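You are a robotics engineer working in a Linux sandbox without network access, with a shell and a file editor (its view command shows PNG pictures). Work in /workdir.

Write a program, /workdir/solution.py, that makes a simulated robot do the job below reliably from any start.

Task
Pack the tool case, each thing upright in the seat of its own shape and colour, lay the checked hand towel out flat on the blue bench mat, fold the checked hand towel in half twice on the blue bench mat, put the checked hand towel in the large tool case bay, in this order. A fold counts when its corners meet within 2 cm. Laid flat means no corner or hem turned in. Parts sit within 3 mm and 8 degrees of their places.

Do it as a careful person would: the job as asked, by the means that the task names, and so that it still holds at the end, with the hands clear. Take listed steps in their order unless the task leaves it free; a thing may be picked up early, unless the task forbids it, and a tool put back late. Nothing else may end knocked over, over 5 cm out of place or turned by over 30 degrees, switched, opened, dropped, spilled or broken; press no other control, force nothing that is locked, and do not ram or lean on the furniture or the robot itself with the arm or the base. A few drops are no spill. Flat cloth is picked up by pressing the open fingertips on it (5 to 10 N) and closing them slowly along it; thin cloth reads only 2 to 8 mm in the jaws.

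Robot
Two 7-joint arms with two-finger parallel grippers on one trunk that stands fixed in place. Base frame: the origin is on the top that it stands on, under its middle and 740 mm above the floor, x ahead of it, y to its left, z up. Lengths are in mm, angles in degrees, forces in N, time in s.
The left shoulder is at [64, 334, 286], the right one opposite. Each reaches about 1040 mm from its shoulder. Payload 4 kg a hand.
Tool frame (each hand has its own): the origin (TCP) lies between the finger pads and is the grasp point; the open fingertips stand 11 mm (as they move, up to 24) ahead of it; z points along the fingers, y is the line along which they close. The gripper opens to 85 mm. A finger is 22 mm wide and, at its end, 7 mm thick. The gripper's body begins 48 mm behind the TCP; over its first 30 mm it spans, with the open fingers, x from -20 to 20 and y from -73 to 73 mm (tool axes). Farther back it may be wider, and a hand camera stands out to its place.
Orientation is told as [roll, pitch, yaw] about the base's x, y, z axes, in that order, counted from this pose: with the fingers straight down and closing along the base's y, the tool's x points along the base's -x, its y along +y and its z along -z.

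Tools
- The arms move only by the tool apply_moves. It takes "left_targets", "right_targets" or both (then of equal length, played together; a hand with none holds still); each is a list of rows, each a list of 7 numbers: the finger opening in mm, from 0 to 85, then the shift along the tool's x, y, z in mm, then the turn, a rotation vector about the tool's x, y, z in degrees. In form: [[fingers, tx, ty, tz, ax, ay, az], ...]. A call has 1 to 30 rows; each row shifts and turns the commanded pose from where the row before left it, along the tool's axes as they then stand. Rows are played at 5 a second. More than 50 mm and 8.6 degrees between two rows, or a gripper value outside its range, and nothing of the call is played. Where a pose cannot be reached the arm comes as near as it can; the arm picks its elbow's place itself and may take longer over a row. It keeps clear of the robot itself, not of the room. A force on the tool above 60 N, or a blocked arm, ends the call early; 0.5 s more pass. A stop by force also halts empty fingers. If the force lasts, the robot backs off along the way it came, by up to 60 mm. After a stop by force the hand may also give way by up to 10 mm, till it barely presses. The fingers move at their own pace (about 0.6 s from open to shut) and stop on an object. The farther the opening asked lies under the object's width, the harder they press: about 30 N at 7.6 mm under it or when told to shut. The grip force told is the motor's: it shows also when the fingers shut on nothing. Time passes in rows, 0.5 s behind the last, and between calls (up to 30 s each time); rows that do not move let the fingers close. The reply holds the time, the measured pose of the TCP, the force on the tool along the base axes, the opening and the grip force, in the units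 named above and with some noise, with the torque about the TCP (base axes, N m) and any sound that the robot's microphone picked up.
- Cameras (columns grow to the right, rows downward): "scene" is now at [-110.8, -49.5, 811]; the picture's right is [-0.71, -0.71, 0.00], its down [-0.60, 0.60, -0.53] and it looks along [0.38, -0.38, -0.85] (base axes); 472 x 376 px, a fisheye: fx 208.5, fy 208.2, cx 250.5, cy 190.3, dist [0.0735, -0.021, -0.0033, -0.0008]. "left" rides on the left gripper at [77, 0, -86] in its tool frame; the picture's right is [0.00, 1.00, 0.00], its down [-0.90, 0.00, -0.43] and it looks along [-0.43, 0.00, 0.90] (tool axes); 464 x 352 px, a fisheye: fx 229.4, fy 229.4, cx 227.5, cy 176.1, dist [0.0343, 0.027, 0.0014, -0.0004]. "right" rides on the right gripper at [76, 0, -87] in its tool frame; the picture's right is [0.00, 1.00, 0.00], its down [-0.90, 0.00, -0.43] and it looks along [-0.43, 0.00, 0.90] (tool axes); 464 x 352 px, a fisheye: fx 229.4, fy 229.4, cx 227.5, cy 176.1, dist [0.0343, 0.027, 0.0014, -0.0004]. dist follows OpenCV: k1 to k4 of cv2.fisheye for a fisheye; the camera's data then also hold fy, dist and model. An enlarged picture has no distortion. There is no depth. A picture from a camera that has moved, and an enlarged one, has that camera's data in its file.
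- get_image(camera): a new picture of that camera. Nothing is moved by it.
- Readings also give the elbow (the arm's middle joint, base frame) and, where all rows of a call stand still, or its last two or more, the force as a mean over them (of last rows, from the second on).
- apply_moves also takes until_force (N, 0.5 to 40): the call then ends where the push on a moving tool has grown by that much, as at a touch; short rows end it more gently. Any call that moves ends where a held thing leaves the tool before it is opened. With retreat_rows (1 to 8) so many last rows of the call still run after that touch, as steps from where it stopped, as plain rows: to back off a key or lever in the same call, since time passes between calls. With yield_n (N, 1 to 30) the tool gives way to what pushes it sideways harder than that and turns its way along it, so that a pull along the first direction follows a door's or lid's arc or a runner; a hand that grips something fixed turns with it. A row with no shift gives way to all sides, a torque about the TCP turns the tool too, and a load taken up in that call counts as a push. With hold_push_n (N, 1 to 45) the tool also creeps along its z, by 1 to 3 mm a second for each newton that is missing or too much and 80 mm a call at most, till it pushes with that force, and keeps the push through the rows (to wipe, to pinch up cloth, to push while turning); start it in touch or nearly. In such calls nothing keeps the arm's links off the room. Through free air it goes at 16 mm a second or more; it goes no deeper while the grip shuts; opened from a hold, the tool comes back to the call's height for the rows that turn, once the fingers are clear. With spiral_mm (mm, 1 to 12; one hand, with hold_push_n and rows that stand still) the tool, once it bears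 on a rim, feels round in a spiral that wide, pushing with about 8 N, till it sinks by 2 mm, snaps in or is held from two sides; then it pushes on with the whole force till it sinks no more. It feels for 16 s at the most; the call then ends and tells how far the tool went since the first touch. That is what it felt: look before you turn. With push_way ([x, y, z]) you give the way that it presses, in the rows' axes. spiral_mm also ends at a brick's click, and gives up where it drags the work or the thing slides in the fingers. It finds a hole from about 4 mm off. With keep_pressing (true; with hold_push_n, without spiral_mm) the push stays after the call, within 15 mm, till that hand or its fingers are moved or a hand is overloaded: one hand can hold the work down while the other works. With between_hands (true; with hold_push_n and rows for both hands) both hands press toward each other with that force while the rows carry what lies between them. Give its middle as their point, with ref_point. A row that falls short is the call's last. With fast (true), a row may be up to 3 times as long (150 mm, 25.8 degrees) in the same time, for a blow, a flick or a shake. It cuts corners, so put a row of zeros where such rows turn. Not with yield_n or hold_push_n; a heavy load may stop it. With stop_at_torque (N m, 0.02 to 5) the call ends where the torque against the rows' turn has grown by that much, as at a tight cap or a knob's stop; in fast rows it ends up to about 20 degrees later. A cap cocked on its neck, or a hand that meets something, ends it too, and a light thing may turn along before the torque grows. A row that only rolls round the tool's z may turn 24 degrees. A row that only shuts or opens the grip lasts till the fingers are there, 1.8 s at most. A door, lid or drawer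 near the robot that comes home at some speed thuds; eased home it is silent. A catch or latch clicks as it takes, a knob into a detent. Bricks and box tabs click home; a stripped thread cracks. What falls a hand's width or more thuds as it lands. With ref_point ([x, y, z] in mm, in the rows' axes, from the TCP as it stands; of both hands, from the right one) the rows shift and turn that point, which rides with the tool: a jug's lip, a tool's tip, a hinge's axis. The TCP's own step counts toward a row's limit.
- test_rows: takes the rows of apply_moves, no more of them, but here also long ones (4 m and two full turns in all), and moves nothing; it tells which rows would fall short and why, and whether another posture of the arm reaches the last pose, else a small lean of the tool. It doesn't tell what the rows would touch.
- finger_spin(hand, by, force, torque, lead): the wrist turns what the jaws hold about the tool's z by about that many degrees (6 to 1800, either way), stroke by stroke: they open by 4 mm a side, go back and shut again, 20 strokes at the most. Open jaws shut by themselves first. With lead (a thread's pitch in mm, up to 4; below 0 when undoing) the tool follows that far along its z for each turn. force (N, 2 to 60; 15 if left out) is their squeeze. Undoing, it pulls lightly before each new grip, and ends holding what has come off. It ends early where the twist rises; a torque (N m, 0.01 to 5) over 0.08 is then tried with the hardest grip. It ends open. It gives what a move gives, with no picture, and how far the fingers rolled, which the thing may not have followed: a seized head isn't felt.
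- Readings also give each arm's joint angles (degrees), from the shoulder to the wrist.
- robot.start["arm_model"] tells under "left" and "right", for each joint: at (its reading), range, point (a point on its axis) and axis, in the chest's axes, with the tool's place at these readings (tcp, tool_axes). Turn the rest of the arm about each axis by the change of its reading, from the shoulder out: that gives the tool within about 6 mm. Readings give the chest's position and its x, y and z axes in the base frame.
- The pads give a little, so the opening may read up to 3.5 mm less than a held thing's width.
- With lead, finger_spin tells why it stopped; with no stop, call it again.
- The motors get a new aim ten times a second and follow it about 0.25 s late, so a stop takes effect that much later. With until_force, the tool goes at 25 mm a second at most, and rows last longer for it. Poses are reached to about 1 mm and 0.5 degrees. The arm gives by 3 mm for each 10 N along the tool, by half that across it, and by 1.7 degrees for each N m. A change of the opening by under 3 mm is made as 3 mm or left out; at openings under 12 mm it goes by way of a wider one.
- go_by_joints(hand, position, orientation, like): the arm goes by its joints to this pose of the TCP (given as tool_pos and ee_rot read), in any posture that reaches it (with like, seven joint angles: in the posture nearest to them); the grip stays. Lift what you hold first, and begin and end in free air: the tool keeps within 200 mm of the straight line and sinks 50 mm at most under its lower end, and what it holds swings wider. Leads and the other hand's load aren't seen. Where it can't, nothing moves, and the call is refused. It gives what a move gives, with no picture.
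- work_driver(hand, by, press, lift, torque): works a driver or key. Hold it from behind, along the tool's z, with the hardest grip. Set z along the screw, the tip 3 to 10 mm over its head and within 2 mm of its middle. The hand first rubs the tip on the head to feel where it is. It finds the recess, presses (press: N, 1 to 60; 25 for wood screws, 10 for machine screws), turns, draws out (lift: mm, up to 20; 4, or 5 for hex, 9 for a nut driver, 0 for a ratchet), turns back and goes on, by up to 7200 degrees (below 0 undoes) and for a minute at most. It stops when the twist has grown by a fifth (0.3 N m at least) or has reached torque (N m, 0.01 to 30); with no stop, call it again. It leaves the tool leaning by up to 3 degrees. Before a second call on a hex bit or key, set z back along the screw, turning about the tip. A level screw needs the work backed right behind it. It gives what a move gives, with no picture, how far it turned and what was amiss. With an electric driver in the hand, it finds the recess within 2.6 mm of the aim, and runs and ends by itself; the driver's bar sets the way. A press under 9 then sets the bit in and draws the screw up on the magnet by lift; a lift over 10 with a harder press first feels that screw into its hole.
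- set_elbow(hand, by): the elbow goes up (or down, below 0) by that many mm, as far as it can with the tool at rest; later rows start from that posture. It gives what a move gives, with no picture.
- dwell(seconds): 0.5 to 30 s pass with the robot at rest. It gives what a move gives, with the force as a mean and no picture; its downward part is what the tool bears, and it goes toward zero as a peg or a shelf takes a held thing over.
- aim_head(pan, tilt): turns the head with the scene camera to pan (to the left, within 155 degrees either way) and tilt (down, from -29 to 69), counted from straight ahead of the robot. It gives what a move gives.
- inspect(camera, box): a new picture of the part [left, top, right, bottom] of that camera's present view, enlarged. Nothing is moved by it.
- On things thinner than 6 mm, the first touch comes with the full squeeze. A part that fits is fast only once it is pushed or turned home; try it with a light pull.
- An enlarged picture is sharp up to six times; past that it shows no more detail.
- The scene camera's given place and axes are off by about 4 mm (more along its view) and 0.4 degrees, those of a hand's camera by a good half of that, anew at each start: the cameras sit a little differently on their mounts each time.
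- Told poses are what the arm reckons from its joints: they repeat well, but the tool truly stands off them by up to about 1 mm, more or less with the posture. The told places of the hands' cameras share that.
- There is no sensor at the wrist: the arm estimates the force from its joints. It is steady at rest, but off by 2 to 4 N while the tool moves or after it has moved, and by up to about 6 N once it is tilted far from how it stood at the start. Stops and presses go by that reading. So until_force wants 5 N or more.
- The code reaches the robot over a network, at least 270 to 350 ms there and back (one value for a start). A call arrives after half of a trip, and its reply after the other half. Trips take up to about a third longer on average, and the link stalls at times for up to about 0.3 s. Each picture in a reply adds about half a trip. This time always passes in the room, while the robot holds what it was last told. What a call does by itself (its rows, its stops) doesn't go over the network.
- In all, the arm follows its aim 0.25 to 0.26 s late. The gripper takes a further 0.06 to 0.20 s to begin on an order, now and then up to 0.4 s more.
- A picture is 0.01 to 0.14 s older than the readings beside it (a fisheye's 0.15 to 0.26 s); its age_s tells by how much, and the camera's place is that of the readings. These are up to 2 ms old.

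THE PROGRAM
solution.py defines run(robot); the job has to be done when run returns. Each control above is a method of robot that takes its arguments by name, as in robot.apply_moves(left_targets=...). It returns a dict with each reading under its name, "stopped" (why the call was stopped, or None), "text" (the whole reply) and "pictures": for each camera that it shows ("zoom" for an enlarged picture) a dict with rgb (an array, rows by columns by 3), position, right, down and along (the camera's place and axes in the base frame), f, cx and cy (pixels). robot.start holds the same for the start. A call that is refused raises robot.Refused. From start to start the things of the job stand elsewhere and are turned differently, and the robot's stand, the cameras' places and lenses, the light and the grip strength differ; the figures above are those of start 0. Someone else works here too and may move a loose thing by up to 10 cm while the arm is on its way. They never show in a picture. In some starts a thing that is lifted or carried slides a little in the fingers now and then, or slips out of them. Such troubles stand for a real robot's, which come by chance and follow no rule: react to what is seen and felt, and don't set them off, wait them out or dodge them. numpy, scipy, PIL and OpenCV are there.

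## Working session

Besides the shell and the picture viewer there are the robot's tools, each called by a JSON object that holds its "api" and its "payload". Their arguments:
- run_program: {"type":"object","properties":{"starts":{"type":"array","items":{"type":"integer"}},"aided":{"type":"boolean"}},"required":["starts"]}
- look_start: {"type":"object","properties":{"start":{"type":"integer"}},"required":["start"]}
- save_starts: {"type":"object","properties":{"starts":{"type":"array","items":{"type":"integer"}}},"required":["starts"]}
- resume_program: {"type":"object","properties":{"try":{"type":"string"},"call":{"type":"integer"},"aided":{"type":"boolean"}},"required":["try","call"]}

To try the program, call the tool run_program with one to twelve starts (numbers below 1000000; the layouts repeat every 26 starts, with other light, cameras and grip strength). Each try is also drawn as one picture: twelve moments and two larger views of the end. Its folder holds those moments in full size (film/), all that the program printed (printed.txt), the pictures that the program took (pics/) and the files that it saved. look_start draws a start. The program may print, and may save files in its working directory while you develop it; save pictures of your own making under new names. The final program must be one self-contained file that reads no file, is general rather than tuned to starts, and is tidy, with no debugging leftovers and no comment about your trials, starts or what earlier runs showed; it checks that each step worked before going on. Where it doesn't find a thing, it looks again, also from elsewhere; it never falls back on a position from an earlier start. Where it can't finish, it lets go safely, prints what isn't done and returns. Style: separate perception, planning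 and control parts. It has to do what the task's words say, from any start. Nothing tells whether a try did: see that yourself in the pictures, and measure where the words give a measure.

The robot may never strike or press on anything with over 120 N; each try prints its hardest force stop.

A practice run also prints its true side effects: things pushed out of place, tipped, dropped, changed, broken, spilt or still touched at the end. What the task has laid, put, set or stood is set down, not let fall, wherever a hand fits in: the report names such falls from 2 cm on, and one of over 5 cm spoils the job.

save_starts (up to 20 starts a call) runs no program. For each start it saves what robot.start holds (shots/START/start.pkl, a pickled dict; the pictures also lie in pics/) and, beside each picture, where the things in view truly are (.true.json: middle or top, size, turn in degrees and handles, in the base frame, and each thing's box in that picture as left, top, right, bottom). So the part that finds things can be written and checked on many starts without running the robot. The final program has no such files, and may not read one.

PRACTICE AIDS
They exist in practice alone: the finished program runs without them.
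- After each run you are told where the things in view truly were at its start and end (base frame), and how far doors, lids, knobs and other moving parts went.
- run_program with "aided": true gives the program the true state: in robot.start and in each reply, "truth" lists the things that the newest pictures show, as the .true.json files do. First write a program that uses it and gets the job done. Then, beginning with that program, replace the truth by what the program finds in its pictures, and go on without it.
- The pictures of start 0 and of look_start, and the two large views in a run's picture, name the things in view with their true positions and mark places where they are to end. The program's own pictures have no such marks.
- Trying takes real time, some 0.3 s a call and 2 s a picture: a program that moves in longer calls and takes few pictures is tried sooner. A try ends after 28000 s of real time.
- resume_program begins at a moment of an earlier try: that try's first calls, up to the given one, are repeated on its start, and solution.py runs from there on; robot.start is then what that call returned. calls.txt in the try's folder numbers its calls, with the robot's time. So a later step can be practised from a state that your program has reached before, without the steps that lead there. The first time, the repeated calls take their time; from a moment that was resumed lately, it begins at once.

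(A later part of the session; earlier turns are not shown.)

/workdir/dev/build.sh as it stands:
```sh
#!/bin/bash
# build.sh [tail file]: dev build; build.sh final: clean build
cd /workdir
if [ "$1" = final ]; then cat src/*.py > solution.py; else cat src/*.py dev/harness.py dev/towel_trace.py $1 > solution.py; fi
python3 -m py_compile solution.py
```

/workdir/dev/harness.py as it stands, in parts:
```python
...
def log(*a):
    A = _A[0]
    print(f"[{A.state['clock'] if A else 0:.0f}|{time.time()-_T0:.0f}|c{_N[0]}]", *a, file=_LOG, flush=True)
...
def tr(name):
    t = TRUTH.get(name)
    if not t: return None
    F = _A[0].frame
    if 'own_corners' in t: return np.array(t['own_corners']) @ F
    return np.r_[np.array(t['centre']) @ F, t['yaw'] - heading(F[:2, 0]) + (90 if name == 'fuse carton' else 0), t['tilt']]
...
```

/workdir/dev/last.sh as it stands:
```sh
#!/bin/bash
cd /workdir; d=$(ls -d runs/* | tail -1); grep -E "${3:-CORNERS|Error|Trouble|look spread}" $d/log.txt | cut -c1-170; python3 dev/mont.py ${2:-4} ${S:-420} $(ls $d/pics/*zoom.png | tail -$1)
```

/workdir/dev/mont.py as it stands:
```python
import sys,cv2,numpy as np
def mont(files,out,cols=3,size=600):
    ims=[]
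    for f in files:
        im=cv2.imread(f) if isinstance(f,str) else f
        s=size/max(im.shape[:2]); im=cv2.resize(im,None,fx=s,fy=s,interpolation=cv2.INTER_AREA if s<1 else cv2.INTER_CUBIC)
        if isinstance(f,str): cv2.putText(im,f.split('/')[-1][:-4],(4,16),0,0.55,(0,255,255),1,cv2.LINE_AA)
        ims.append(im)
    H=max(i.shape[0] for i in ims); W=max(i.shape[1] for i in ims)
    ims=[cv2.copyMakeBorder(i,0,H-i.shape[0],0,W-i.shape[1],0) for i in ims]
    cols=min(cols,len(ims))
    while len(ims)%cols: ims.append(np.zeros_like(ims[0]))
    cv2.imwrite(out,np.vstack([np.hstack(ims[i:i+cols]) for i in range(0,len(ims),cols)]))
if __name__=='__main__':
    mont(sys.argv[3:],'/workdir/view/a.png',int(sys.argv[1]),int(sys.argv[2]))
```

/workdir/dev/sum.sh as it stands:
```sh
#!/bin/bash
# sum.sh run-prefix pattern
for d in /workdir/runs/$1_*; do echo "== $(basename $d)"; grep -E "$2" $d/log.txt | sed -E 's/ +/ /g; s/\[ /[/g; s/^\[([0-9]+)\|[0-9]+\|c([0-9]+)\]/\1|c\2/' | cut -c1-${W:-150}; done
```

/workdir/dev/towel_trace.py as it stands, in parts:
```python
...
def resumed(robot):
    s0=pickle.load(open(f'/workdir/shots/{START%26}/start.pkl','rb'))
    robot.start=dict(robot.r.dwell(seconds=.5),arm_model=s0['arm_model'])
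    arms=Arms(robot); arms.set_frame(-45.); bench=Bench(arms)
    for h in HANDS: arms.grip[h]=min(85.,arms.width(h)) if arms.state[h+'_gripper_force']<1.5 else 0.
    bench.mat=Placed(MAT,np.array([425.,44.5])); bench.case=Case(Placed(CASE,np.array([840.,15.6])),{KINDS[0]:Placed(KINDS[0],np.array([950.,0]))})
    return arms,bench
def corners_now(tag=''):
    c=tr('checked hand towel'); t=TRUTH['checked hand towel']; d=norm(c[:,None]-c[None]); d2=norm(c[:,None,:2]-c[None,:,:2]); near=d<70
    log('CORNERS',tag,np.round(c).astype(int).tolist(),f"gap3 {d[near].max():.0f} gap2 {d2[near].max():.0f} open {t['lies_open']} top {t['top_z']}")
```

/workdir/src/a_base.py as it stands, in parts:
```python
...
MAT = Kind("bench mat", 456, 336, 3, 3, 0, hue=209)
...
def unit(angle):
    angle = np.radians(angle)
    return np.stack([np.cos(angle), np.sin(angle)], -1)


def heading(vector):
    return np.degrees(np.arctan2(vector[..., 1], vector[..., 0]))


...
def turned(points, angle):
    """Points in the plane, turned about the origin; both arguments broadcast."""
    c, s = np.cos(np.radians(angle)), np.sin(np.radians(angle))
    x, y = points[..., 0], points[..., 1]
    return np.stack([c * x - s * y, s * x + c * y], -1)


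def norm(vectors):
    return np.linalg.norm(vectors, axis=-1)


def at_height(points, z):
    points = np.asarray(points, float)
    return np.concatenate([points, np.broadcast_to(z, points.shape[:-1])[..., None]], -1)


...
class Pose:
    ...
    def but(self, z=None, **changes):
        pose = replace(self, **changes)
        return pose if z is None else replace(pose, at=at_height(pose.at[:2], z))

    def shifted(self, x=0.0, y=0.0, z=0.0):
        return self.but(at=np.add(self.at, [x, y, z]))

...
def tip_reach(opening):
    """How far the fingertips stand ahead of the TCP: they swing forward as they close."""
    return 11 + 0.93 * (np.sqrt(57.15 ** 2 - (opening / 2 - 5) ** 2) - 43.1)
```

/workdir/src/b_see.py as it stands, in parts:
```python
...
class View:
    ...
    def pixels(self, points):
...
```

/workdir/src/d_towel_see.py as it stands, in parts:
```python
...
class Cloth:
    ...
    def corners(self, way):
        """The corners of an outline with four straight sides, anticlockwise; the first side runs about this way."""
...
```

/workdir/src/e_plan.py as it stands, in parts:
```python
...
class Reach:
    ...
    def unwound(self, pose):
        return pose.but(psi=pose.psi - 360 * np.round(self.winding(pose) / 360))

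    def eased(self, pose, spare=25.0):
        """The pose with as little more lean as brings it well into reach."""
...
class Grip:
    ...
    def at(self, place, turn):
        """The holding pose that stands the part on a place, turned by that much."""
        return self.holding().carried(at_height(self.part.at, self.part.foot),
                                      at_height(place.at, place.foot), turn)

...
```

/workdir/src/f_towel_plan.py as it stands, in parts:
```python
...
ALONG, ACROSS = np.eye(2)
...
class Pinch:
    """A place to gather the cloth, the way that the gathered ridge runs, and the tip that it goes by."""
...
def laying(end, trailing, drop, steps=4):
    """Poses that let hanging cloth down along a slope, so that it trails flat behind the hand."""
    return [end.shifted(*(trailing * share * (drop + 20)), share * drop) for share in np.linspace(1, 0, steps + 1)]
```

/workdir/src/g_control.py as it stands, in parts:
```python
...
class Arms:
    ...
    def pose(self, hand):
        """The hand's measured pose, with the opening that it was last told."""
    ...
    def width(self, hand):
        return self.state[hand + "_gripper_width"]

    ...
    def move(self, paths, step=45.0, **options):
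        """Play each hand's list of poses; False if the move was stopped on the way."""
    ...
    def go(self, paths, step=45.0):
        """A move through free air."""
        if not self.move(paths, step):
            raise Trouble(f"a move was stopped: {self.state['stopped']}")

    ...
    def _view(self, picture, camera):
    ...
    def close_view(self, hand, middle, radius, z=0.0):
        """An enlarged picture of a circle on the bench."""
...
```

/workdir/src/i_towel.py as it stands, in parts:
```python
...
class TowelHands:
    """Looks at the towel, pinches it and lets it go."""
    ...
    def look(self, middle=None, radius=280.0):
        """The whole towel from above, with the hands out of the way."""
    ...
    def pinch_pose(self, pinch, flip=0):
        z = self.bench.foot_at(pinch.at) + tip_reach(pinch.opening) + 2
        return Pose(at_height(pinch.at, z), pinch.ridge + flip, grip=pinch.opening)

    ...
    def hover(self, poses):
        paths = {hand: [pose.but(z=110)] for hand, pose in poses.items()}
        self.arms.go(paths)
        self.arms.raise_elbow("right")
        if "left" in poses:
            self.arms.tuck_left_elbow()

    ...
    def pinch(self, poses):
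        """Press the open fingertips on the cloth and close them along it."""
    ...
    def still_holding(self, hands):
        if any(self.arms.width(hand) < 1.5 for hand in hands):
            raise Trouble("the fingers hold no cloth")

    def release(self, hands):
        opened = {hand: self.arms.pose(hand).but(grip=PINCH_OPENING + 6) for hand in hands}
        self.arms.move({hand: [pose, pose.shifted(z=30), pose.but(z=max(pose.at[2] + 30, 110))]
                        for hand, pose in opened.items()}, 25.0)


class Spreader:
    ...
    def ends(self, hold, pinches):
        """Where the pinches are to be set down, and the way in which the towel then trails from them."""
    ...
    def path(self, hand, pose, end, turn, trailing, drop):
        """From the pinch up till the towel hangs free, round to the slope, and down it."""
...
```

```bash
cd /workdir && cat >> dev/harness.py <<'EOF'
RUN = int(os.path.basename(os.getcwd())[:3]) if 'start' in os.getcwd() else 0
EOF
cat > dev/xfold.py <<'EOF'
def snap(arms,tag,at=None,r=130,z=10):
    v=arms._view(arms.robot.get_image(camera='scene')['pictures']['scene'],'scene') if not hasattr(arms,'sv') else arms.sv
    arms.sv=v
    px=v.pixels(at_height(at+r*unit(np.arange(0,360,45.)),z)); c=px.mean(0); s=max(np.ptp(px,axis=0).max(),60)/2
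    arms.robot.inspect(camera='scene',box=[int(x) for x in (*(c-s),*(c+s))]); corners_now(tag)
def mfold(H,pinches,ends,trailing,drop,tag,snaps=True):
    arms=H.arms
    poses={h:arms.reach[h].unwound(H.pinch_pose(p)) for h,p in pinches.items()}
    H.hover(poses); H.pinch(poses); log('PINCHED',[arms.width(h) for h in poses])
    held={h:p.but(grip=0) for h,p in poses.items()}
    sl={h:laying(held[h].but(at=at_height(ends[h],MAT.height+tip_reach(0)+5)),trailing,drop) for h in poses}
    arms.go({h:[held[h].shifted(z=drop+10),sl[h][0].shifted(z=10)] for h in poses},20.)
    if snaps: snap(arms,tag+' up',np.mean([s[0].at[:2] for s in sl.values()],0),180,80)
    arms.go(sl,20.)
    H.release(poses)
    c=H.look(np.array([425.,80]),200); corners_now(tag); return c
def scoop(H,poses,inward):
    arms=H.arms
    arms.go({hand: [pose.shifted(z=25)] for hand, pose in poses.items()})
    arms.move({hand: [pose] for hand, pose in poses.items()}, 5.0, until_force=10)
    rows={}
    for h in poses:
        p=arms.pose(h); o=p.grip
        rows[h]=[p]*4+[p.shifted(*(inward*(o-g)/2)).but(grip=g) for g in np.linspace(o,12,5)[1:]]+[p.shifted(*(inward*(o-6)/2)).but(grip=0)]*2
    arms.move(rows,hold_push_n=7); H.still_holding(poses)
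def efold(H,pinches,ends,body,L,tag,use_scoop=False,flip=0):
    arms=H.arms
    poses={h:arms.reach[h].unwound(H.pinch_pose(p,flip)) for h,p in pinches.items()}
    H.hover(poses)
    scoop(H,poses,body) if use_scoop else H.pinch(poses)
    log('PINCHED',[arms.width(h) for h in poses])
    hang=L-31; mid=np.mean(list(ends.values()),0)
    def P(h,s,z): return arms.reach[h].eased(poses[h].but(grip=0,at=at_height(ends[h]+(s-31)*body,MAT.height+tip_reach(0)+z)),15)
    arms.go({h:[arms.pose(h).shifted(z=15),arms.pose(h).shifted(*(body*hang*.35),hang*.7),P(h,40,hang+25),P(h,-10,hang+15)] for h in poses},25.)
    snap(arms,tag+' up',mid,230,200)
    arms.go({h:[P(h,L/2+15,hang-L/2-5)] for h in poses},20.)
    arms.close_view('right',mid-31*body,110); corners_now(tag+' mid')
    t=tr('checked hand towel'); free=t[np.argsort(t[:,2])[:2],:2].mean(0); sh=(free-(mid-31*body))@body*body
    log('free shift',sh); ends={h:e+sh for h,e in ends.items()}
    arms.go({h:[P(h,L/4+15,L/4-5),P(h,31,8)] for h in poses},15.)
    snap(arms,tag+' down',mid+50*body,130)
    H.release(poses)
    c=H.look(np.array([425.,80]) if L<300 else mid+70*body,200 if L<300 else 130); corners_now(tag); return c
EOF
cat > dev/x1.py <<'EOF'
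def dev(robot):
    arms,bench=resumed(robot); H=TowelHands(bench)
    try: arms.robot.go_by_joints(hand='left',position=arms.state['left_tool_pos'],orientation=arms.state['left_ee_rot'],like=[40,0,20,108,0,78,8])
    except Exception as e: log('Trouble',e)
    c=H.look(np.array([425.,60]),210); corners_now('flat'); q=c.corners(ALONG); log(q)
    if RUN%2:
        a,b=(q[0]+q[3])/2,(q[1]+q[2])/2; al=unit(heading(b-a)); i=16; d=norm(b-a)/2-i
        c=mfold(H,{'left':Pinch(a+i*al,heading(al)+180),'right':Pinch(b-i*al,heading(al)+180)},{'left':np.array([425-d,20]),'right':np.array([425+d,20])},ACROSS,125,'fold1')
    else:
        a,b=q[0],q[1]; al=unit(heading(b-a)); bo=turned(al,90); d=norm(b-a)/2-20
        c=efold(H,{'left':Pinch(a+20*al+13*bo,heading(al)+180),'right':Pinch(b-20*al+13*bo,heading(al)+180)},{'left':np.array([425-d,65]),'right':np.array([425+d,65])},ACROSS,271,'fold1')
    q=c.corners(ALONG); log(q); a,b=q[1],q[2]; al=unit(heading(b-a)); bo=turned(al,90)
    c=efold(H,{'right':Pinch((a+b)/2+13*bo,heading(al))},{'right':np.array([560,70])},-ALONG,393,'fold2',RUN%2==0,180)
EOF
cat dev/xfold.py dev/x1.py > dev/tail_x.py; dev/build.sh dev/tail_x.py
```

```text
(no output)
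```

{"api": "resume_program", "payload": {"try": "021_start2", "call": 88, "aided": true}}

```text
start 2: the program ran to its end; ended at 182 s after 17 calls; force stops 0; side effects: kit towel is still touched; picture: runs/027_start2/film.png
truly, at the start (base frame, mm): solder reel middle [227.0, -470.0, 15.0], turned -146.0 degrees; signal finder middle [272.0, -550.0, 17.0], turned 72.0 degrees; flux tin middle [182.0, -400.0, 11.0], turned -103.0 degrees; aerial splitter middle [335.0, -629.0, 14.0], turned -76.0 degrees; fuse carton middle [445.0, -650.0, 12.0], turned -127.0 degrees; tape roll middle [431.0, -732.0, 10.0], turned -99.0 degrees; meter battery middle [526.0, -777.0, 9.0], turned -133.0 degrees; power adaptor middle [566.0, -833.0, 23.0], turned -47.0 degrees; checked hand towel middle [669.0, -272.0, 19.0], its own corners [[649.0, -323.0, 1.0], [561.0, -227.0, 2.0], [594.0, -211.0, 1.0], [771.0, -286.0, 1.0]], 21% lying open; blue bench mat top [332.0, -269.0, 3.0], turned -45.0 degrees; large tool case bay top [552.0, -530.0, 5.0], turned -45.0 degrees
truly, at the end (base frame, mm): solder reel middle [227.0, -470.0, 15.0], turned -146.0 degrees; signal finder middle [272.0, -550.0, 17.0], turned 72.0 degrees; flux tin middle [182.0, -400.0, 11.0], turned -103.0 degrees; aerial splitter middle [335.0, -629.0, 14.0], turned -76.0 degrees; checked hand towel middle [364.0, -250.0, 8.0], its own corners [[543.0, -358.0, 4.0], [472.0, -354.0, 4.0], [285.0, -67.0, 4.0], [283.0, -62.0, 5.0]], 49% lying open; blue bench mat top [332.0, -269.0, 3.0], turned -45.0 degrees; large tool case bay top [552.0, -530.0, 5.0], turned -45.0 degrees; lamp starter middle [-7.0, -78.0, 17.0], turned -45.0 degrees; phone charger middle [-35.0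, -191.0, 24.0], turned -30.0 degrees; tool case middle [605.0, -583.0, 18.0], turned -45.0 degrees; fan capacitor middle [-131.0, -117.0, 25.0], turned -45.0 degrees; blue t-shirt middle [-140.0, 128.0, 22.0], its own corners (two of the hem, then the upper outer ends) [[-159.0, 76.0, 3.0], [-141.0, 135.0, 2.0], [-73.0, 108.0, 1.0], [-252.0, 179.0, 2.0]], the middle of its top edge [-133.0, 185.0, 2.0], 22% lying open
obot))
         ~~~~~~~~~~~~~~~~~~~~~~~~~~~~~~^^^^^^^^^^^^
  File "solution.py", line 1767, in dev
    c=mfold(H,{'left':Pinch(a+i*al,heading(al)+180),'right':Pinch(b-i*al,heading(al)+180)},{'left':np.array([425-d,20]),'right':np.array([425+d,20])},ACROSS,125,'fold1')
  File "solution.py", line 1730, in mfold
    arms.go(sl,20.)
    ~~~~~~~^^^^^^^^
  File "solution.py", line 1067, in go
    raise Trouble(f"a move was stopped: {self.state['stopped']}")
<run_path>.Trouble: a move was stopped: stopped in row 13 (left hand): the held thing left the tool; the commanded pose is now the measured one
```

{"api": "resume_program", "payload": {"try": "021_start2", "call": 88, "aided": true}}

```text
start 2: the program ran to its end; ended at 231 s after 45 calls; force stops 0; side effects: none; picture: runs/028_start2/film.png
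truly, at the start (base frame, mm): solder reel middle [227.0, -470.0, 15.0], turned -146.0 degrees; signal finder middle [272.0, -550.0, 17.0], turned 72.0 degrees; flux tin middle [182.0, -400.0, 11.0], turned -103.0 degrees; aerial splitter middle [335.0, -629.0, 14.0], turned -76.0 degrees; fuse carton middle [445.0, -650.0, 12.0], turned -127.0 degrees; tape roll middle [431.0, -732.0, 10.0], turned -99.0 degrees; meter battery middle [526.0, -777.0, 9.0], turned -133.0 degrees; power adaptor middle [566.0, -833.0, 23.0], turned -47.0 degrees; checked hand towel middle [669.0, -272.0, 19.0], its own corners [[649.0, -323.0, 1.0], [561.0, -227.0, 2.0], [594.0, -211.0, 1.0], [771.0, -286.0, 1.0]], 21% lying open; blue bench mat top [332.0, -269.0, 3.0], turned -45.0 degrees; large tool case bay top [552.0, -530.0, 5.0], turned -45.0 degrees
truly, at the end (base frame, mm): solder reel middle [227.0, -470.0, 15.0], turned -146.0 degrees; signal finder middle [272.0, -550.0, 17.0], turned 72.0 degrees; flux tin middle [182.0, -400.0, 11.0], turned -103.0 degrees; aerial splitter middle [335.0, -629.0, 14.0], turned -76.0 degrees; fuse carton middle [445.0, -650.0, 12.0], turned -127.0 degrees; tape roll middle [431.0, -732.0, 10.0], turned -99.0 degrees; meter battery middle [526.0, -777.0, 9.0], turned -133.0 degrees; checked hand towel middle [395.0, -311.0, 16.0], its own corners [[345.0, -242.0, 4.0], [383.0, -315.0, 9.0], [453.0, -413.0, 4.0], [332.0, -336.0, 4.0]], 29% lying open; blue bench mat top [332.0, -269.0, 3.0], turned -45.0 degrees; large tool case bay top [552.0, -530.0, 5.0], turned -45.0 degrees
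```

```bash
cd /workdir; W=170 dev/sum.sh 027 "CORNERS|Error|Trouble|look spread|PINCHED|free|end,"; W=170 dev/sum.sh 028 "CORNERS|Error|Trouble|look spread|PINCHED|free|end,"; python3 dev/mont.py 5 380 $(ls runs/027*/pics/*zoom.png | tail -6) $(ls runs/028*/pics/*zoom.png | tail -8)
```

```text
== 027_start2
157|c7 look spread 0.98 flat True rect [420.5 61.1 394.3 277.3 1.8]
157|c7 CORNERS flat [[612, 202, 4], [614, -67, 15], [233, -63, 5], [217, 180, 4]] gap3 0 gap2 0 open 0.97 top 20.0
173|c12 PINCHED [9.5, 2.0]
177|c15 CORNERS fold1 up [[631, 178, 24], [571, 153, 23], [245, 173, 7], [240, 173, 5]] gap3 65 gap2 65 open 0.16 top 149.0
 raise Trouble(f"a move was stopped: {self.state['stopped']}")
<run_path>.Trouble: a move was stopped: stopped in row 13 (left hand): the held thing left the tool; the commanded pose is now the measured one
182|c16 end, cpu 0.781243223
== 028_start2
157|c7 look spread 0.98 flat True rect [420.5 61.1 394.4 277.3 1.8]
157|c7 CORNERS flat [[612, 202, 4], [614, -67, 15], [233, -63, 5], [217, 180, 4]] gap3 0 gap2 0 open 0.97 top 20.0
171|c12 PINCHED [2.5, 2.0]
175|c15 CORNERS fold1 up [[617, 65, 4], [612, 25, 272], [236, 23, 255], [234, 6, 16]] gap3 0 gap2 0 open 0.2 top 272.0
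180|c18 CORNERS fold1 mid [[616, 67, 4], [614, 185, 120], [236, 184, 103], [225, 25, 5]] gap3 0 gap2 0 open 0.59 top 120.0
180|c18 free shift [0. 12.3]
184|c20 CORNERS fold1 down [[616, 67, 4], [614, 78, 28], [236, 76, 11], [226, 25, 5]] gap3 53 gap2 53 open 0.49 top 28.0
196|c27 look spread 0.50 flat False rect [422.6 96.9 411.5 143.7 1.8]
196|c27 CORNERS fold1 [[615, 66, 4], [616, 62, 12], [235, 74, 6], [226, 25, 5]] gap3 50 gap2 50 open 0.5 top 22.0
206|c31 PINCHED [2.5]
212|c33 CORNERS fold2 up [[559, 79, 143], [606, 49, 389], [627, 49, 25], [472, -2, 4]] gap3 0 gap2 0 open 0.14 top 390.0
218|c36 CORNERS fold2 mid [[416, 72, 4], [383, 47, 175], [612, 28, 4], [472, -3, 4]] gap3 0 gap2 0 open 0.3 top 175.0
218|c36 free shift [-76.9 -0. ]
222|c38 CORNERS fold2 down [[415, 73, 4], [488, 48, 23], [612, 28, 4], [472, -3, 4]] gap3 57 gap2 53 open 0.28 top 52.0
230|c44 look spread 0.30 flat False rect [507.3 62.5 251.1 160.4 -36.3]
230|c44 CORNERS fold2 [[415, 73, 4], [494, 48, 9], [612, 28, 4], [472, -3, 4]] gap3 55 gap2 55 open 0.29 top 49.0
230|c44 end, cpu 1.264060902
```

View /workdir/view/a.png

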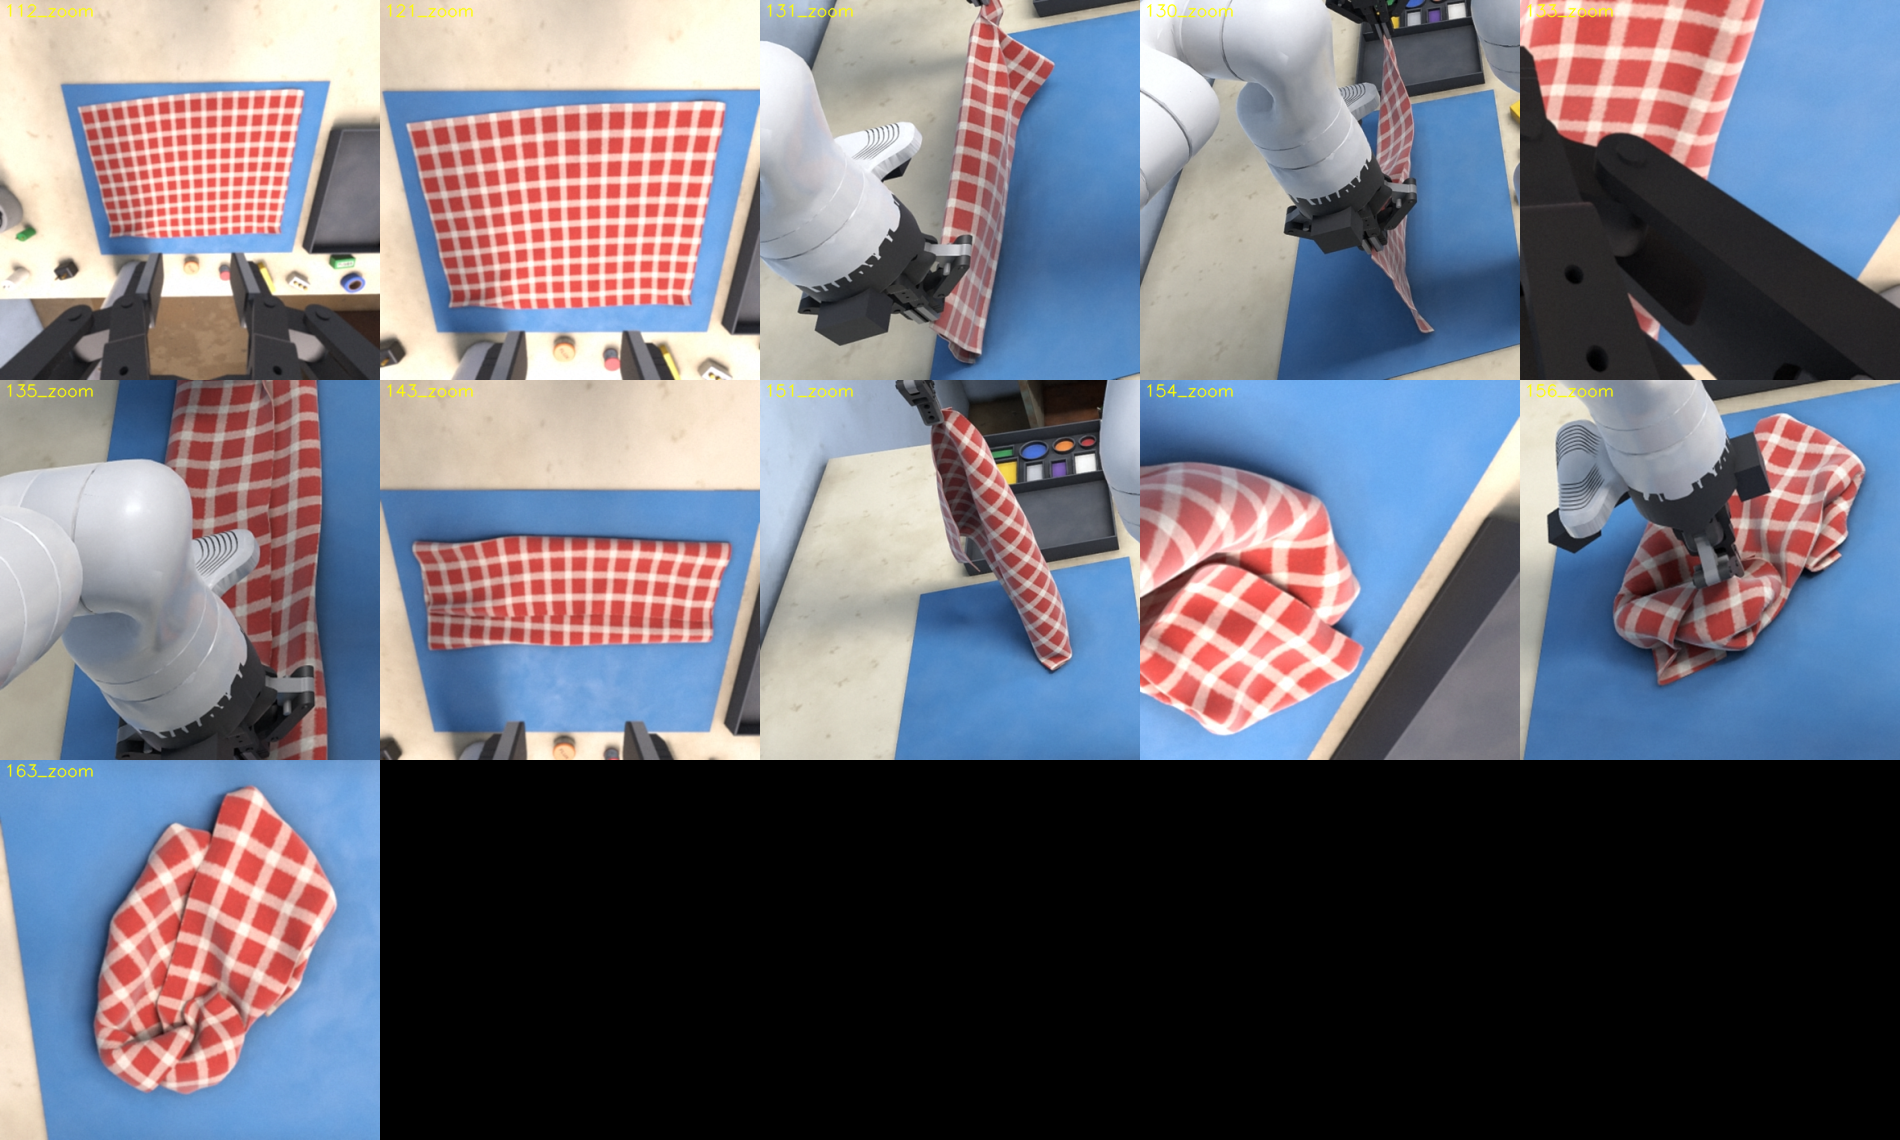

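```bash
cd /workdir && for r in 022 023 024 025; do W=150 dev/sum.sh $r "CORNERS|PINCHED|pinch<" | sed -E 's/ e\[[^]]*\]//; s/ j\[.*//' ; done; cat runs/028_start2/calls.txt | tail -22 | cut -c1-120
```

```text
== 022_start2
== 023_start2
155|c6 CORNERS flat [[612, 202, 4], [614, -67, 15], [233, -63, 5], [217, 180, 4]] gap3 0 gap2 0 open 0.97 top 20.0
161|c8 pinch<fold l [290.3 -67.9 53.6 182. -0.2 -0.1 36. ] w36.5 gf0.1 F[-0.6 -0.1 -1.1]
163|c9 pinch<fold l [289.1 -66.7 27.6 182. -0.2 -0.1 36. ] w36.5 gf0.1 F[-0.2 -0.9 0.9]
166|c10 pinch<fold l [291. -66.2 28.4 182.2 0.2 0.1 0. ] w2.5 gf22.6 F[-0.1 1.8 7. ]
166|c12 CORNERS fold1 pinched [[616, 186, 4], [599, -69, 4], [238, -82, 6], [221, 168, 4]] gap3 0 gap2 0 open 0.91 top 27.0
== 024_start2
155|c6 CORNERS flat [[612, 202, 4], [614, -67, 15], [233, -63, 5], [217, 180, 4]] gap3 0 gap2 0 open 0.97 top 20.0
163|c9 pinch<fold l [290. -68.2 52.7 182. -0.2 -0.1 36. ] w36.5 gf0.1 F[-0.9 -0.8 -0.8]
165|c10 pinch<fold l [289.4 -68.4 27.6 182. -0.1 -0.1 36. ] w36.5 gf0.1 F[-0.6 -1.5 1.1]
167|c11 pinch<fold l [291.5 -67.5 28.5 182.1 0.2 0.1 0. ] w2.5 gf22.3 F[-0.2 0.6 6. ]
167|c13 CORNERS fold1 pinched [[615, 187, 4], [597, -71, 6], [238, -83, 6], [221, 167, 4]] gap3 0 gap2 0 open 0.92 top 28.0
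175|c17 CORNERS fold1 over [[614, 192, 9], [600, 176, 29], [223, 140, 12], [222, 167, 4]] gap3 29 gap2 27 open 0.47 top 29.0
194|c28 CORNERS fold1 [[288, 215, 4], [235, 322, 1], [60, 359, 25], [-8, 289, 1]] gap3 0 gap2 0 open 0.39 top 47.0
197|c30 pinch<fold r [180.2 244.5 293.8 268.8 -2.2 2.1 36. ] w35.5 gf0.0 F[8.4 -2.3 8.7]
200|c33 pinch<fold r [180.2 244.5 293.8 268.8 -2.2 2.1 36. ] w35.5 gf0.1 F[8.2 -2.3 8.5]
203|c34 pinch<fold r [180.2 243.7 294.8 268.9 -2.3 1.7 0. ] w0.0 gf18.6 F[8.4 -1.5 7.4]
== 025_start2
155|c6 CORNERS flat [[612, 202, 4], [614, -67, 15], [233, -63, 5], [217, 180, 4]] gap3 0 gap2 0 open 0.97 top 20.0
161|c9 pinch<fold l [289.6 -66.3 52.8 182. 0. -0.2 36. ] w36.5 gf0.1 F[0.8 -0.6 0. ]
163|c10 pinch<fold l [289.6 -68. 27.9 182. 0.1 -0.2 36. ] w36.5 gf0.0 F[-0.1 -0.6 0.5]
166|c11 pinch<fold l [291.3 -67. 28.4 182. 0.4 0. 0. ] w2.5 gf22.6 F[0.5 1.6 6.7]
166|c13 CORNERS fold1 pinched [[617, 184, 4], [591, -76, 32], [239, -82, 5], [222, 167, 4]] gap3 0 gap2 0 open 0.91 top 32.0
171|c15 CORNERS fold1 over [[611, 190, 4], [590, 180, 24], [221, 135, 9], [223, 170, 4]] gap3 35 gap2 35 open 0.47 top 24.0
184|c21 CORNERS fold1 [[614, 220, 4], [593, 232, 29], [230, 193, 9], [223, 237, 1]] gap3 45 gap2 44 open 0.48 top 29.0
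188|c23 pinch<fold r [233.1 157.4 53.5 264.3 -0.2 0.1 36. ] w35.2 gf0.1 F[-0.9 -0.1 -0.9]
190|c24 pinch<fold r [233. 158.3 27.8 264.3 -0.1 0.2 36. ] w35.2 gf0.2 F[0.1 -1. 1.6]
192|c25 pinch<fold r [231.8 158.4 31.9 264.3 0.1 0.3 0. ] w6.8 gf22.7 F[-0.8 0.4 9.4]
192|c26 CORNERS fold2 pinched [[614, 219, 4], [592, 231, 29], [229, 192, 14], [223, 235, 1]] gap3 45 gap2 44 open 0.47 top 30.0
198|c28 CORNERS fold2 over [[624, 219, 4], [614, 243, 7], [583, 239, 18], [576, 226, 39]] gap3 60 gap2 49 open 0.28 top 39.0
207|c33 CORNERS fold2 [[624, 219, 4], [615, 242, 1], [583, 240, 9], [583, 237, 23]] gap3 48 gap2 45 open 0.28 top 24.0
112 190.4 s set_elbow
113 190.8 s test_rows
114 194.8 s apply_moves
115 196.1 s dwell
116 196.6 s inspect
117 200.3 s apply_moves
118 201.5 s apply_moves
119 203.6 s apply_moves
120 206.4 s apply_moves
121 211.6 s apply_moves
122 212.0 s inspect
123 216.2 s apply_moves
124 217.5 s dwell
125 217.8 s inspect
126 221.6 s apply_moves
127 221.9 s inspect
128 224.3 s apply_moves
129 225.5 s set_elbow
130 225.8 s test_rows
131 229.2 s apply_moves
132 230.5 s dwell
133 230.9 s inspect
```

```bash
cd /workdir && sed -n 100,113p runs/028_start2/calls.txt | cut -c1-80; cat > dev/x1.py <<'EOF'
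def tc(arms):
    arms.robot.get_image(camera='scene'); return tr('checked hand towel')
def dev(robot):
    arms,bench=resumed(robot); H=TowelHands(bench); h='right'
    for at,ridge,o,f in [((520,118),90,36,15),((470,118),90,36,28),((420,118),90,60,7),((540,118),90,60,15),((470,118),90,60,28),((420,118),90,85,15),((500,118),90,24,20)]:
        pose=arms.reach[h].unwound(H.pinch_pose(Pinch(np.array(at,float),ridge,None,o)))
        arms.go({h:[pose.shifted(z=40),pose.shifted(z=20)]}); c0=tc(arms)
        arms.move({h:[pose]},5.,until_force=10); p=arms.pose(h)
        arms.move({h:[p]*5+[p.but(grip=g) for g in np.linspace(o,12,max(2,o//8))[1:]]+[p.but(grip=0)]*2},hold_push_n=f); w=arms.width(h); c1=tc(arms); p=arms.pose(h)
        arms.go({h:[p.shifted(z=30)]},10.); snap(arms,'up',np.array(at,float),150); c2=tr('checked hand towel')
        log('TEST',o,f,'w',w,arms.width(h),'du',(c1-c0)[:,0],'lift du',(c2-c1)[:,0])
        arms.go({h:[p.shifted(z=2)]},10.)
        arms.move({h:[p]*2+[p.but(grip=g) for g in np.linspace(12,o,max(2,o//8))]+[p.but(grip=o)]},hold_push_n=5)
        arms.go({h:[arms.pose(h).shifted(z=30)]})
EOF
cat dev/xfold.py dev/x1.py > dev/tail_x.py; dev/build.sh dev/tail_x.py
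```

```text
100 168.2 s apply_moves
101 170.8 s apply_moves
102 174.9 s apply_moves
103 175.2 s get_image
104 175.7 s inspect
105 179.1 s apply_moves
106 180.4 s dwell
107 180.8 s inspect
108 183.8 s apply_moves
109 184.1 s inspect
110 186.5 s apply_moves
111 189.3 s apply_moves
112 190.4 s set_elbow
113 190.8 s test_rows
```

{"api": "resume_program", "payload": {"try": "028_start2", "call": 116, "aided": true}}

```text
start 2: the program ran to its end; ended at 323 s after 72 calls; force stops 0; side effects: none; picture: runs/029_start2/film.png
truly, at the start (base frame, mm): solder reel middle [227.0, -470.0, 15.0], turned -146.0 degrees; signal finder middle [272.0, -550.0, 17.0], turned 72.0 degrees; flux tin middle [182.0, -400.0, 11.0], turned -103.0 degrees; aerial splitter middle [335.0, -629.0, 14.0], turned -76.0 degrees; fuse carton middle [445.0, -650.0, 12.0], turned -127.0 degrees; tape roll middle [431.0, -732.0, 10.0], turned -99.0 degrees; meter battery middle [526.0, -777.0, 9.0], turned -133.0 degrees; power adaptor middle [566.0, -833.0, 23.0], turned -47.0 degrees; checked hand towel middle [669.0, -272.0, 19.0], its own corners [[649.0, -323.0, 1.0], [561.0, -227.0, 2.0], [594.0, -211.0, 1.0], [771.0, -286.0, 1.0]], 21% lying open; blue bench mat top [332.0, -269.0, 3.0], turned -45.0 degrees; large tool case bay top [552.0, -530.0, 5.0], turned -45.0 degrees
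truly, at the end (base frame, mm): solder reel middle [227.0, -470.0, 15.0], turned -146.0 degrees; flux tin middle [182.0, -400.0, 11.0], turned -103.0 degrees; aerial splitter middle [335.0, -629.0, 14.0], turned -76.0 degrees; tape roll middle [431.0, -732.0, 10.0], turned -99.0 degrees; power adaptor middle [566.0, -833.0, 23.0], turned -47.0 degrees; checked hand towel middle [385.0, -235.0, 9.0], its own corners [[469.0, -379.0, 4.0], [458.0, -365.0, 13.0], [248.0, -157.0, 6.0], [203.0, -172.0, 5.0]], 45% lying open; blue bench mat top [332.0, -269.0, 3.0], turned -45.0 degrees; tool case middle [605.0, -583.0, 18.0], turned -45.0 degrees
```

```bash
cd /workdir; S=400 dev/last.sh 7 4 "TEST|Error|Trouble"
```

```text
[213|81|c8] TEST 36 15 w 4.0 3.5 du [ -0.7 -19.8  10.6  14.1] lift du [-6.4 -0.7  0.7  2.1]
[230|123|c18] TEST 36 28 w 3.5 2.0 du [ 0.  -2.8 12.  12. ] lift du [0.7 0.  0.  0. ]
[245|158|c28] TEST 60 7 w 10.5 8.8 du [ 0.   0.  21.2  5.7] lift du [ 0.   0.7 -0.7 -4.2]
[262|193|c38] TEST 60 15 w 12.0 11.2 du [  0.  -14.1   1.4   0.7] lift du [ 0.  -4.9 -0.7 -0.7]
[279|243|c48] TEST 60 28 w 7.2 3.5 du [ -9.2 -20.5   8.5   9.2] lift du [1.4 2.1 2.8 2.1]
[298|279|c58] TEST 85 15 w 10.5 4.0 du [ -9.9 -10.6  34.6  25.5] lift du [-2.1 -2.8  8.5  2.1]
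[318|321|c68] TEST 24 20 w 4.0 2.0 du [  1.4 -11.3   0.    0. ] lift du [ 0.  -4.2  0.   0. ]
```

View /workdir/view/a.png

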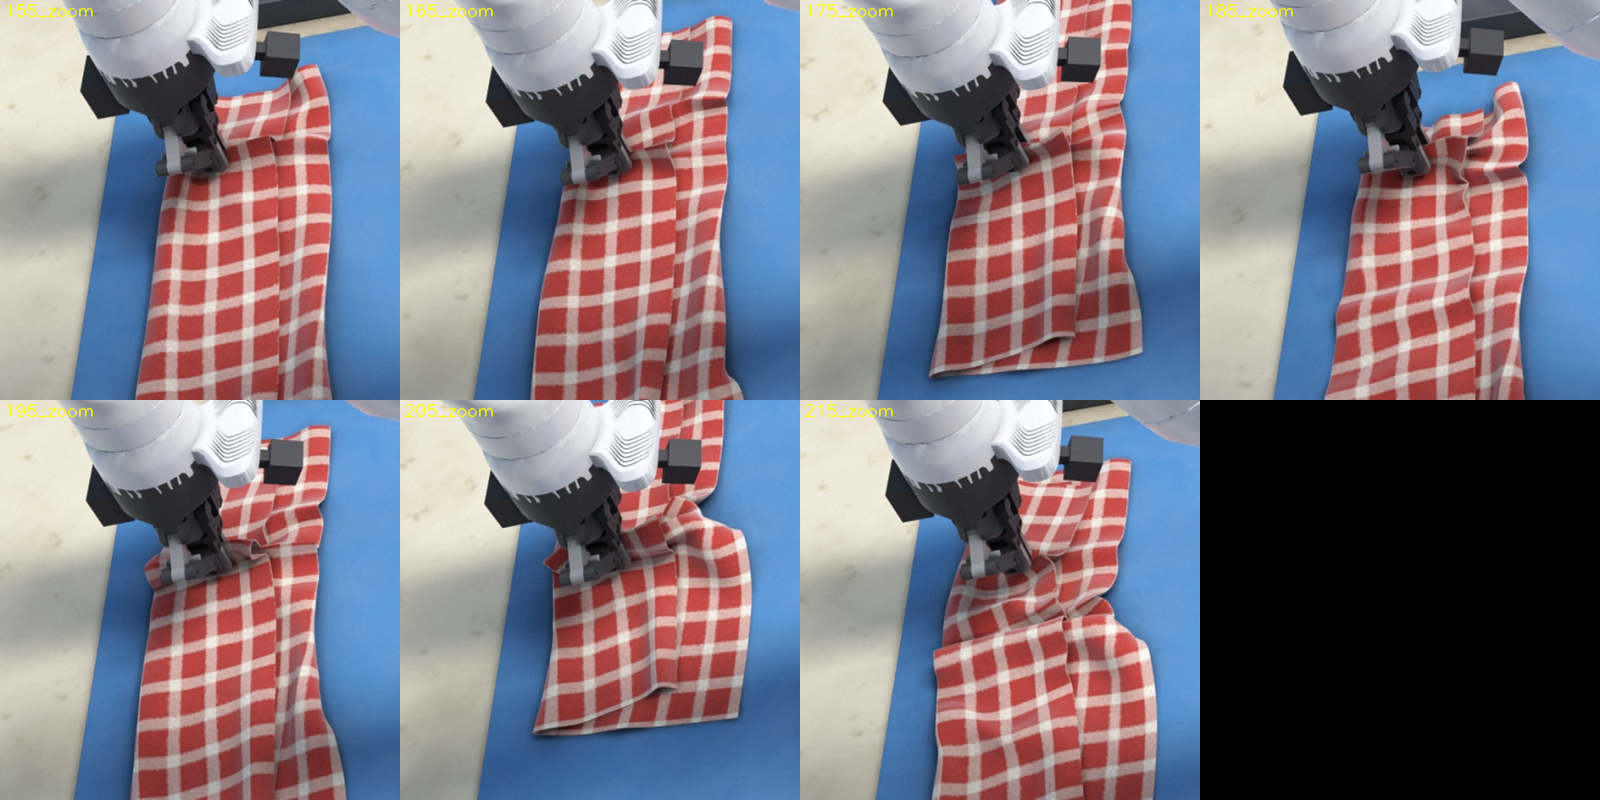

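```bash
cd /workdir && python3 - <<'EOF'
s=open('dev/xfold.py').read()
s=s[:s.index('def scoop')]+'''
def edge_pose(H,h,p,body,lean,flip=0):
    pose=H.pinch_pose(p,flip).but(lean=lean*body)
    return H.arms.reach[h].unwound(pose.shifted(*(-body*tip_reach(p.opening)*np.sin(np.radians(lean))),3*(lean>0)))
def scoop(H,poses,inward,share=1.,f=7):
    arms=H.arms
    arms.go({hand: [pose.shifted(z=25)] for hand, pose in poses.items()})
    arms.move({hand: [pose] for hand, pose in poses.items()}, 5.0, until_force=10)
    rows={}
    for h in poses:
        p=arms.pose(h); o=p.grip
        rows[h]=[p]*5+[p.shifted(*(share*inward*(o-g)/2)).but(grip=g) for g in np.linspace(o,12,5)[1:]]+[p.shifted(*(share*inward*(o-6)/2)).but(grip=0)]*2
    arms.move(rows,hold_push_n=f); H.still_holding(poses)
def unscoop(H,hands,outward,extra,press):
    arms=H.arms; rows={}
    for h in hands:
        p=arms.pose(h)
        rows[h]=[p]*(4*bool(press))+[p.shifted(*(outward*(g/2+extra*g/40))).but(grip=g) for g in (14,22,31,40,40)]
    arms.move(rows,**({'hold_push_n':press} if press else {}))
    arms.go({h:[arms.pose(h).shifted(z=30),arms.pose(h).but(z=110)] for h in hands},25.)
def efold(H,pinches,ends,body,L,tag,lean=0,share=0,flip=0,back=22,extra=0,press=0,look=None):
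    arms=H.arms
    poses={h:edge_pose(H,h,p,body,lean,flip) for h,p in pinches.items()}
    H.hover(poses); scoop(H,poses,body,share)
    log('PINCHED',[arms.width(h) for h in poses]); mid=np.mean(list(ends.values()),0)
    if L>300: arms.close_view('right',pinches['right'].at,90); corners_now(tag+' pinched')
    hang=L-31
    def P(h,s,z): return arms.reach[h].eased(poses[h].but(grip=0,lean=np.zeros(2),at=at_height(ends[h]+s*body,MAT.height+tip_reach(0)+z)),15)
    arms.go({h:[arms.pose(h).shifted(z=15),arms.pose(h).shifted(*(body*hang*.35),hang*.7),P(h,30,hang+25),P(h,-10,hang+15)] for h in poses},25.)
    snap(arms,tag+' up',mid,230,200)
    arms.go({h:[P(h,L/2+15,hang-L/2-5)] for h in poses},20.)
    for h in poses: arms.close_view(h,ends[h],100)
    corners_now(tag+' mid')
    t=tr('checked hand towel'); free=t[np.argsort(t[:,2])[:2],:2]
    for h in poses:
        c=free[np.argmin(norm(free-ends[h]))] if len(poses)==2 else free.mean(0)
        ends[h]=ends[h]+(c-ends[h])@body*body
    if len(poses)==2:
        sh=(free.mean(0)-np.mean(list(ends.values()),0))@turned(body,90)*turned(body,90); ends={h:e+sh for h,e in ends.items()}
    else:
        held=t[np.argsort(t[:,2])[2:],:2].mean(0); sh=(free.mean(0)-held)@turned(body,90)*turned(body,90); ends={h:e+np.clip(sh,-25,25) for h,e in ends.items()}
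    log('ends',ends)
    arms.go({h:[P(h,L/4+15,L/4-5),P(h,back,6 if L<300 else 10)] for h in poses},15.)
    arms.close_view('right',ends['right'],90); corners_now(tag+' down')
    unscoop(H,poses,-body,extra,press)
    c=H.look(mid+L/4*body,200 if L<300 else 130); corners_now(tag); return c
'''
open('dev/xfold.py','w').write(s)
EOF
cat > dev/x1.py <<'EOF'
def dev(robot):
    arms,bench=resumed(robot); H=TowelHands(bench)
    try: arms.robot.go_by_joints(hand='left',position=arms.state['left_tool_pos'],orientation=arms.state['left_ee_rot'],like=[40,0,20,108,0,78,8])
    except Exception as e: log('Trouble',e)
    c=H.look(np.array([425.,60]),210); corners_now('flat'); q=c.corners(ALONG); log(q)
    a,b=q[3],q[2]; al=unit(heading(b-a)); bo=turned(al,-90); d=norm(b-a)/2-20; k=RUN%2
    c=efold(H,{'left':Pinch(a+20*al+13*bo,heading(al)+180),'right':Pinch(b-20*al+13*bo,heading(al)+180)},{'left':np.array([425-d,180]),'right':np.array([425+d,180])},-ACROSS,271,'fold1',extra=8*(1-k),press=4*k)
    q=c.corners(ALONG); log(q); a,b=q[1],q[2]; al=unit(heading(b-a)); bo=turned(al,90)
    c=efold(H,{'right':Pinch((a+b)/2+13*bo,heading(al))},{'right':np.array([590,70])},-ALONG,393,'fold2',7,1 if k else .5,180,extra=8*(1-k),press=4*k)
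EOF
cat dev/xfold.py dev/x1.py > dev/tail_x.py; dev/build.sh dev/tail_x.py
```

```text
(no output)
```

{"api": "resume_program", "payload": {"try": "021_start2", "call": 88, "aided": true}}

```text
start 2: the program ran to its end; ended at 175 s after 13 calls; force stops 0; side effects: kit towel is still touched; picture: runs/030_start2/film.png
truly, at the start (base frame, mm): solder reel middle [227.0, -470.0, 15.0], turned -146.0 degrees; signal finder middle [272.0, -550.0, 17.0], turned 72.0 degrees; flux tin middle [182.0, -400.0, 11.0], turned -103.0 degrees; aerial splitter middle [335.0, -629.0, 14.0], turned -76.0 degrees; fuse carton middle [445.0, -650.0, 12.0], turned -127.0 degrees; tape roll middle [431.0, -732.0, 10.0], turned -99.0 degrees; meter battery middle [526.0, -777.0, 9.0], turned -133.0 degrees; power adaptor middle [566.0, -833.0, 23.0], turned -47.0 degrees; checked hand towel middle [669.0, -272.0, 19.0], its own corners [[649.0, -323.0, 1.0], [561.0, -227.0, 2.0], [594.0, -211.0, 1.0], [771.0, -286.0, 1.0]], 21% lying open; blue bench mat top [332.0, -269.0, 3.0], turned -45.0 degrees; large tool case bay top [552.0, -530.0, 5.0], turned -45.0 degrees
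truly, at the end (base frame, mm): solder reel middle [227.0, -470.0, 15.0], turned -146.0 degrees; signal finder middle [272.0, -550.0, 17.0], turned 72.0 degrees; flux tin middle [182.0, -400.0, 11.0], turned -103.0 degrees; aerial splitter middle [335.0, -629.0, 14.0], turned -76.0 degrees; tape roll middle [431.0, -732.0, 10.0], turned -99.0 degrees; power adaptor middle [566.0, -833.0, 23.0], turned -47.0 degrees; checked hand towel middle [340.0, -254.0, 5.0], its own corners [[574.0, -289.0, 4.0], [394.0, -481.0, 17.0], [117.0, -210.0, 5.0], [284.0, -26.0, 4.0]], 95% lying open; blue bench mat top [332.0, -269.0, 3.0], turned -45.0 degrees; lamp starter middle [-7.0, -78.0, 17.0], turned -45.0 degrees; tool case middle [605.0, -583.0, 18.0], turned -45.0 degrees; phone charger middle [-35.0, -191.0, 24.0], turned -30.0 degrees; fan capacitor middle [-131.0, -117.0, 25.0], turned -45.0 degrees
ing(al)+180),'right':Pinch(b-20*al+13*bo,heading(al)+180)},{'left':np.array([425-d,180]),'right':np.array([425+d,180])},-ACROSS,271,'fold1',extra=8*(1-k),press=4*k)
  File "solution.py", line 1756, in efold
    H.hover(poses); scoop(H,poses,body,share)
                    ~~~~~^^^^^^^^^^^^^^^^^^^^
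  File "solution.py", line 1745, in scoop
    arms.move(rows,hold_push_n=f); H.still_holding(poses)
                                   ~~~~~~~~~~~~~~~^^^^^^^
  File "solution.py", line 1522, in still_holding
    raise Trouble("the fingers hold no cloth")
<run_path>.Trouble: the fingers hold no cloth
```

{"api": "resume_program", "payload": {"try": "021_start2", "call": 88, "aided": true}}

```text
start 2: the program ran to its end; ended at 174 s after 13 calls; force stops 0; side effects: kit towel is still touched; picture: runs/031_start2/film.png
truly, at the start (base frame, mm): solder reel middle [227.0, -470.0, 15.0], turned -146.0 degrees; signal finder middle [272.0, -550.0, 17.0], turned 72.0 degrees; flux tin middle [182.0, -400.0, 11.0], turned -103.0 degrees; aerial splitter middle [335.0, -629.0, 14.0], turned -76.0 degrees; fuse carton middle [445.0, -650.0, 12.0], turned -127.0 degrees; tape roll middle [431.0, -732.0, 10.0], turned -99.0 degrees; meter battery middle [526.0, -777.0, 9.0], turned -133.0 degrees; power adaptor middle [566.0, -833.0, 23.0], turned -47.0 degrees; checked hand towel middle [669.0, -272.0, 19.0], its own corners [[649.0, -323.0, 1.0], [561.0, -227.0, 2.0], [594.0, -211.0, 1.0], [771.0, -286.0, 1.0]], 21% lying open; blue bench mat top [332.0, -269.0, 3.0], turned -45.0 degrees; large tool case bay top [552.0, -530.0, 5.0], turned -45.0 degrees
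truly, at the end (base frame, mm): solder reel middle [227.0, -470.0, 15.0], turned -146.0 degrees; signal finder middle [272.0, -550.0, 17.0], turned 72.0 degrees; flux tin middle [182.0, -400.0, 11.0], turned -103.0 degrees; aerial splitter middle [335.0, -629.0, 14.0], turned -76.0 degrees; tape roll middle [431.0, -732.0, 10.0], turned -99.0 degrees; power adaptor middle [566.0, -833.0, 23.0], turned -47.0 degrees; checked hand towel middle [340.0, -254.0, 5.0], its own corners [[574.0, -290.0, 4.0], [394.0, -481.0, 17.0], [118.0, -209.0, 5.0], [284.0, -27.0, 4.0]], 96% lying open; blue bench mat top [332.0, -269.0, 3.0], turned -45.0 degrees; lamp starter middle [-7.0, -78.0, 17.0], turned -45.0 degrees; tool case middle [605.0, -583.0, 18.0], turned -45.0 degrees; phone charger middle [-35.0, -191.0, 24.0], turned -30.0 degrees; fan capacitor middle [-131.0, -117.0, 25.0], turned -45.0 degrees
ing(al)+180),'right':Pinch(b-20*al+13*bo,heading(al)+180)},{'left':np.array([425-d,180]),'right':np.array([425+d,180])},-ACROSS,271,'fold1',extra=8*(1-k),press=4*k)
  File "solution.py", line 1756, in efold
    H.hover(poses); scoop(H,poses,body,share)
                    ~~~~~^^^^^^^^^^^^^^^^^^^^
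  File "solution.py", line 1745, in scoop
    arms.move(rows,hold_push_n=f); H.still_holding(poses)
                                   ~~~~~~~~~~~~~~~^^^^^^^
  File "solution.py", line 1522, in still_holding
    raise Trouble("the fingers hold no cloth")
<run_path>.Trouble: the fingers hold no cloth
```

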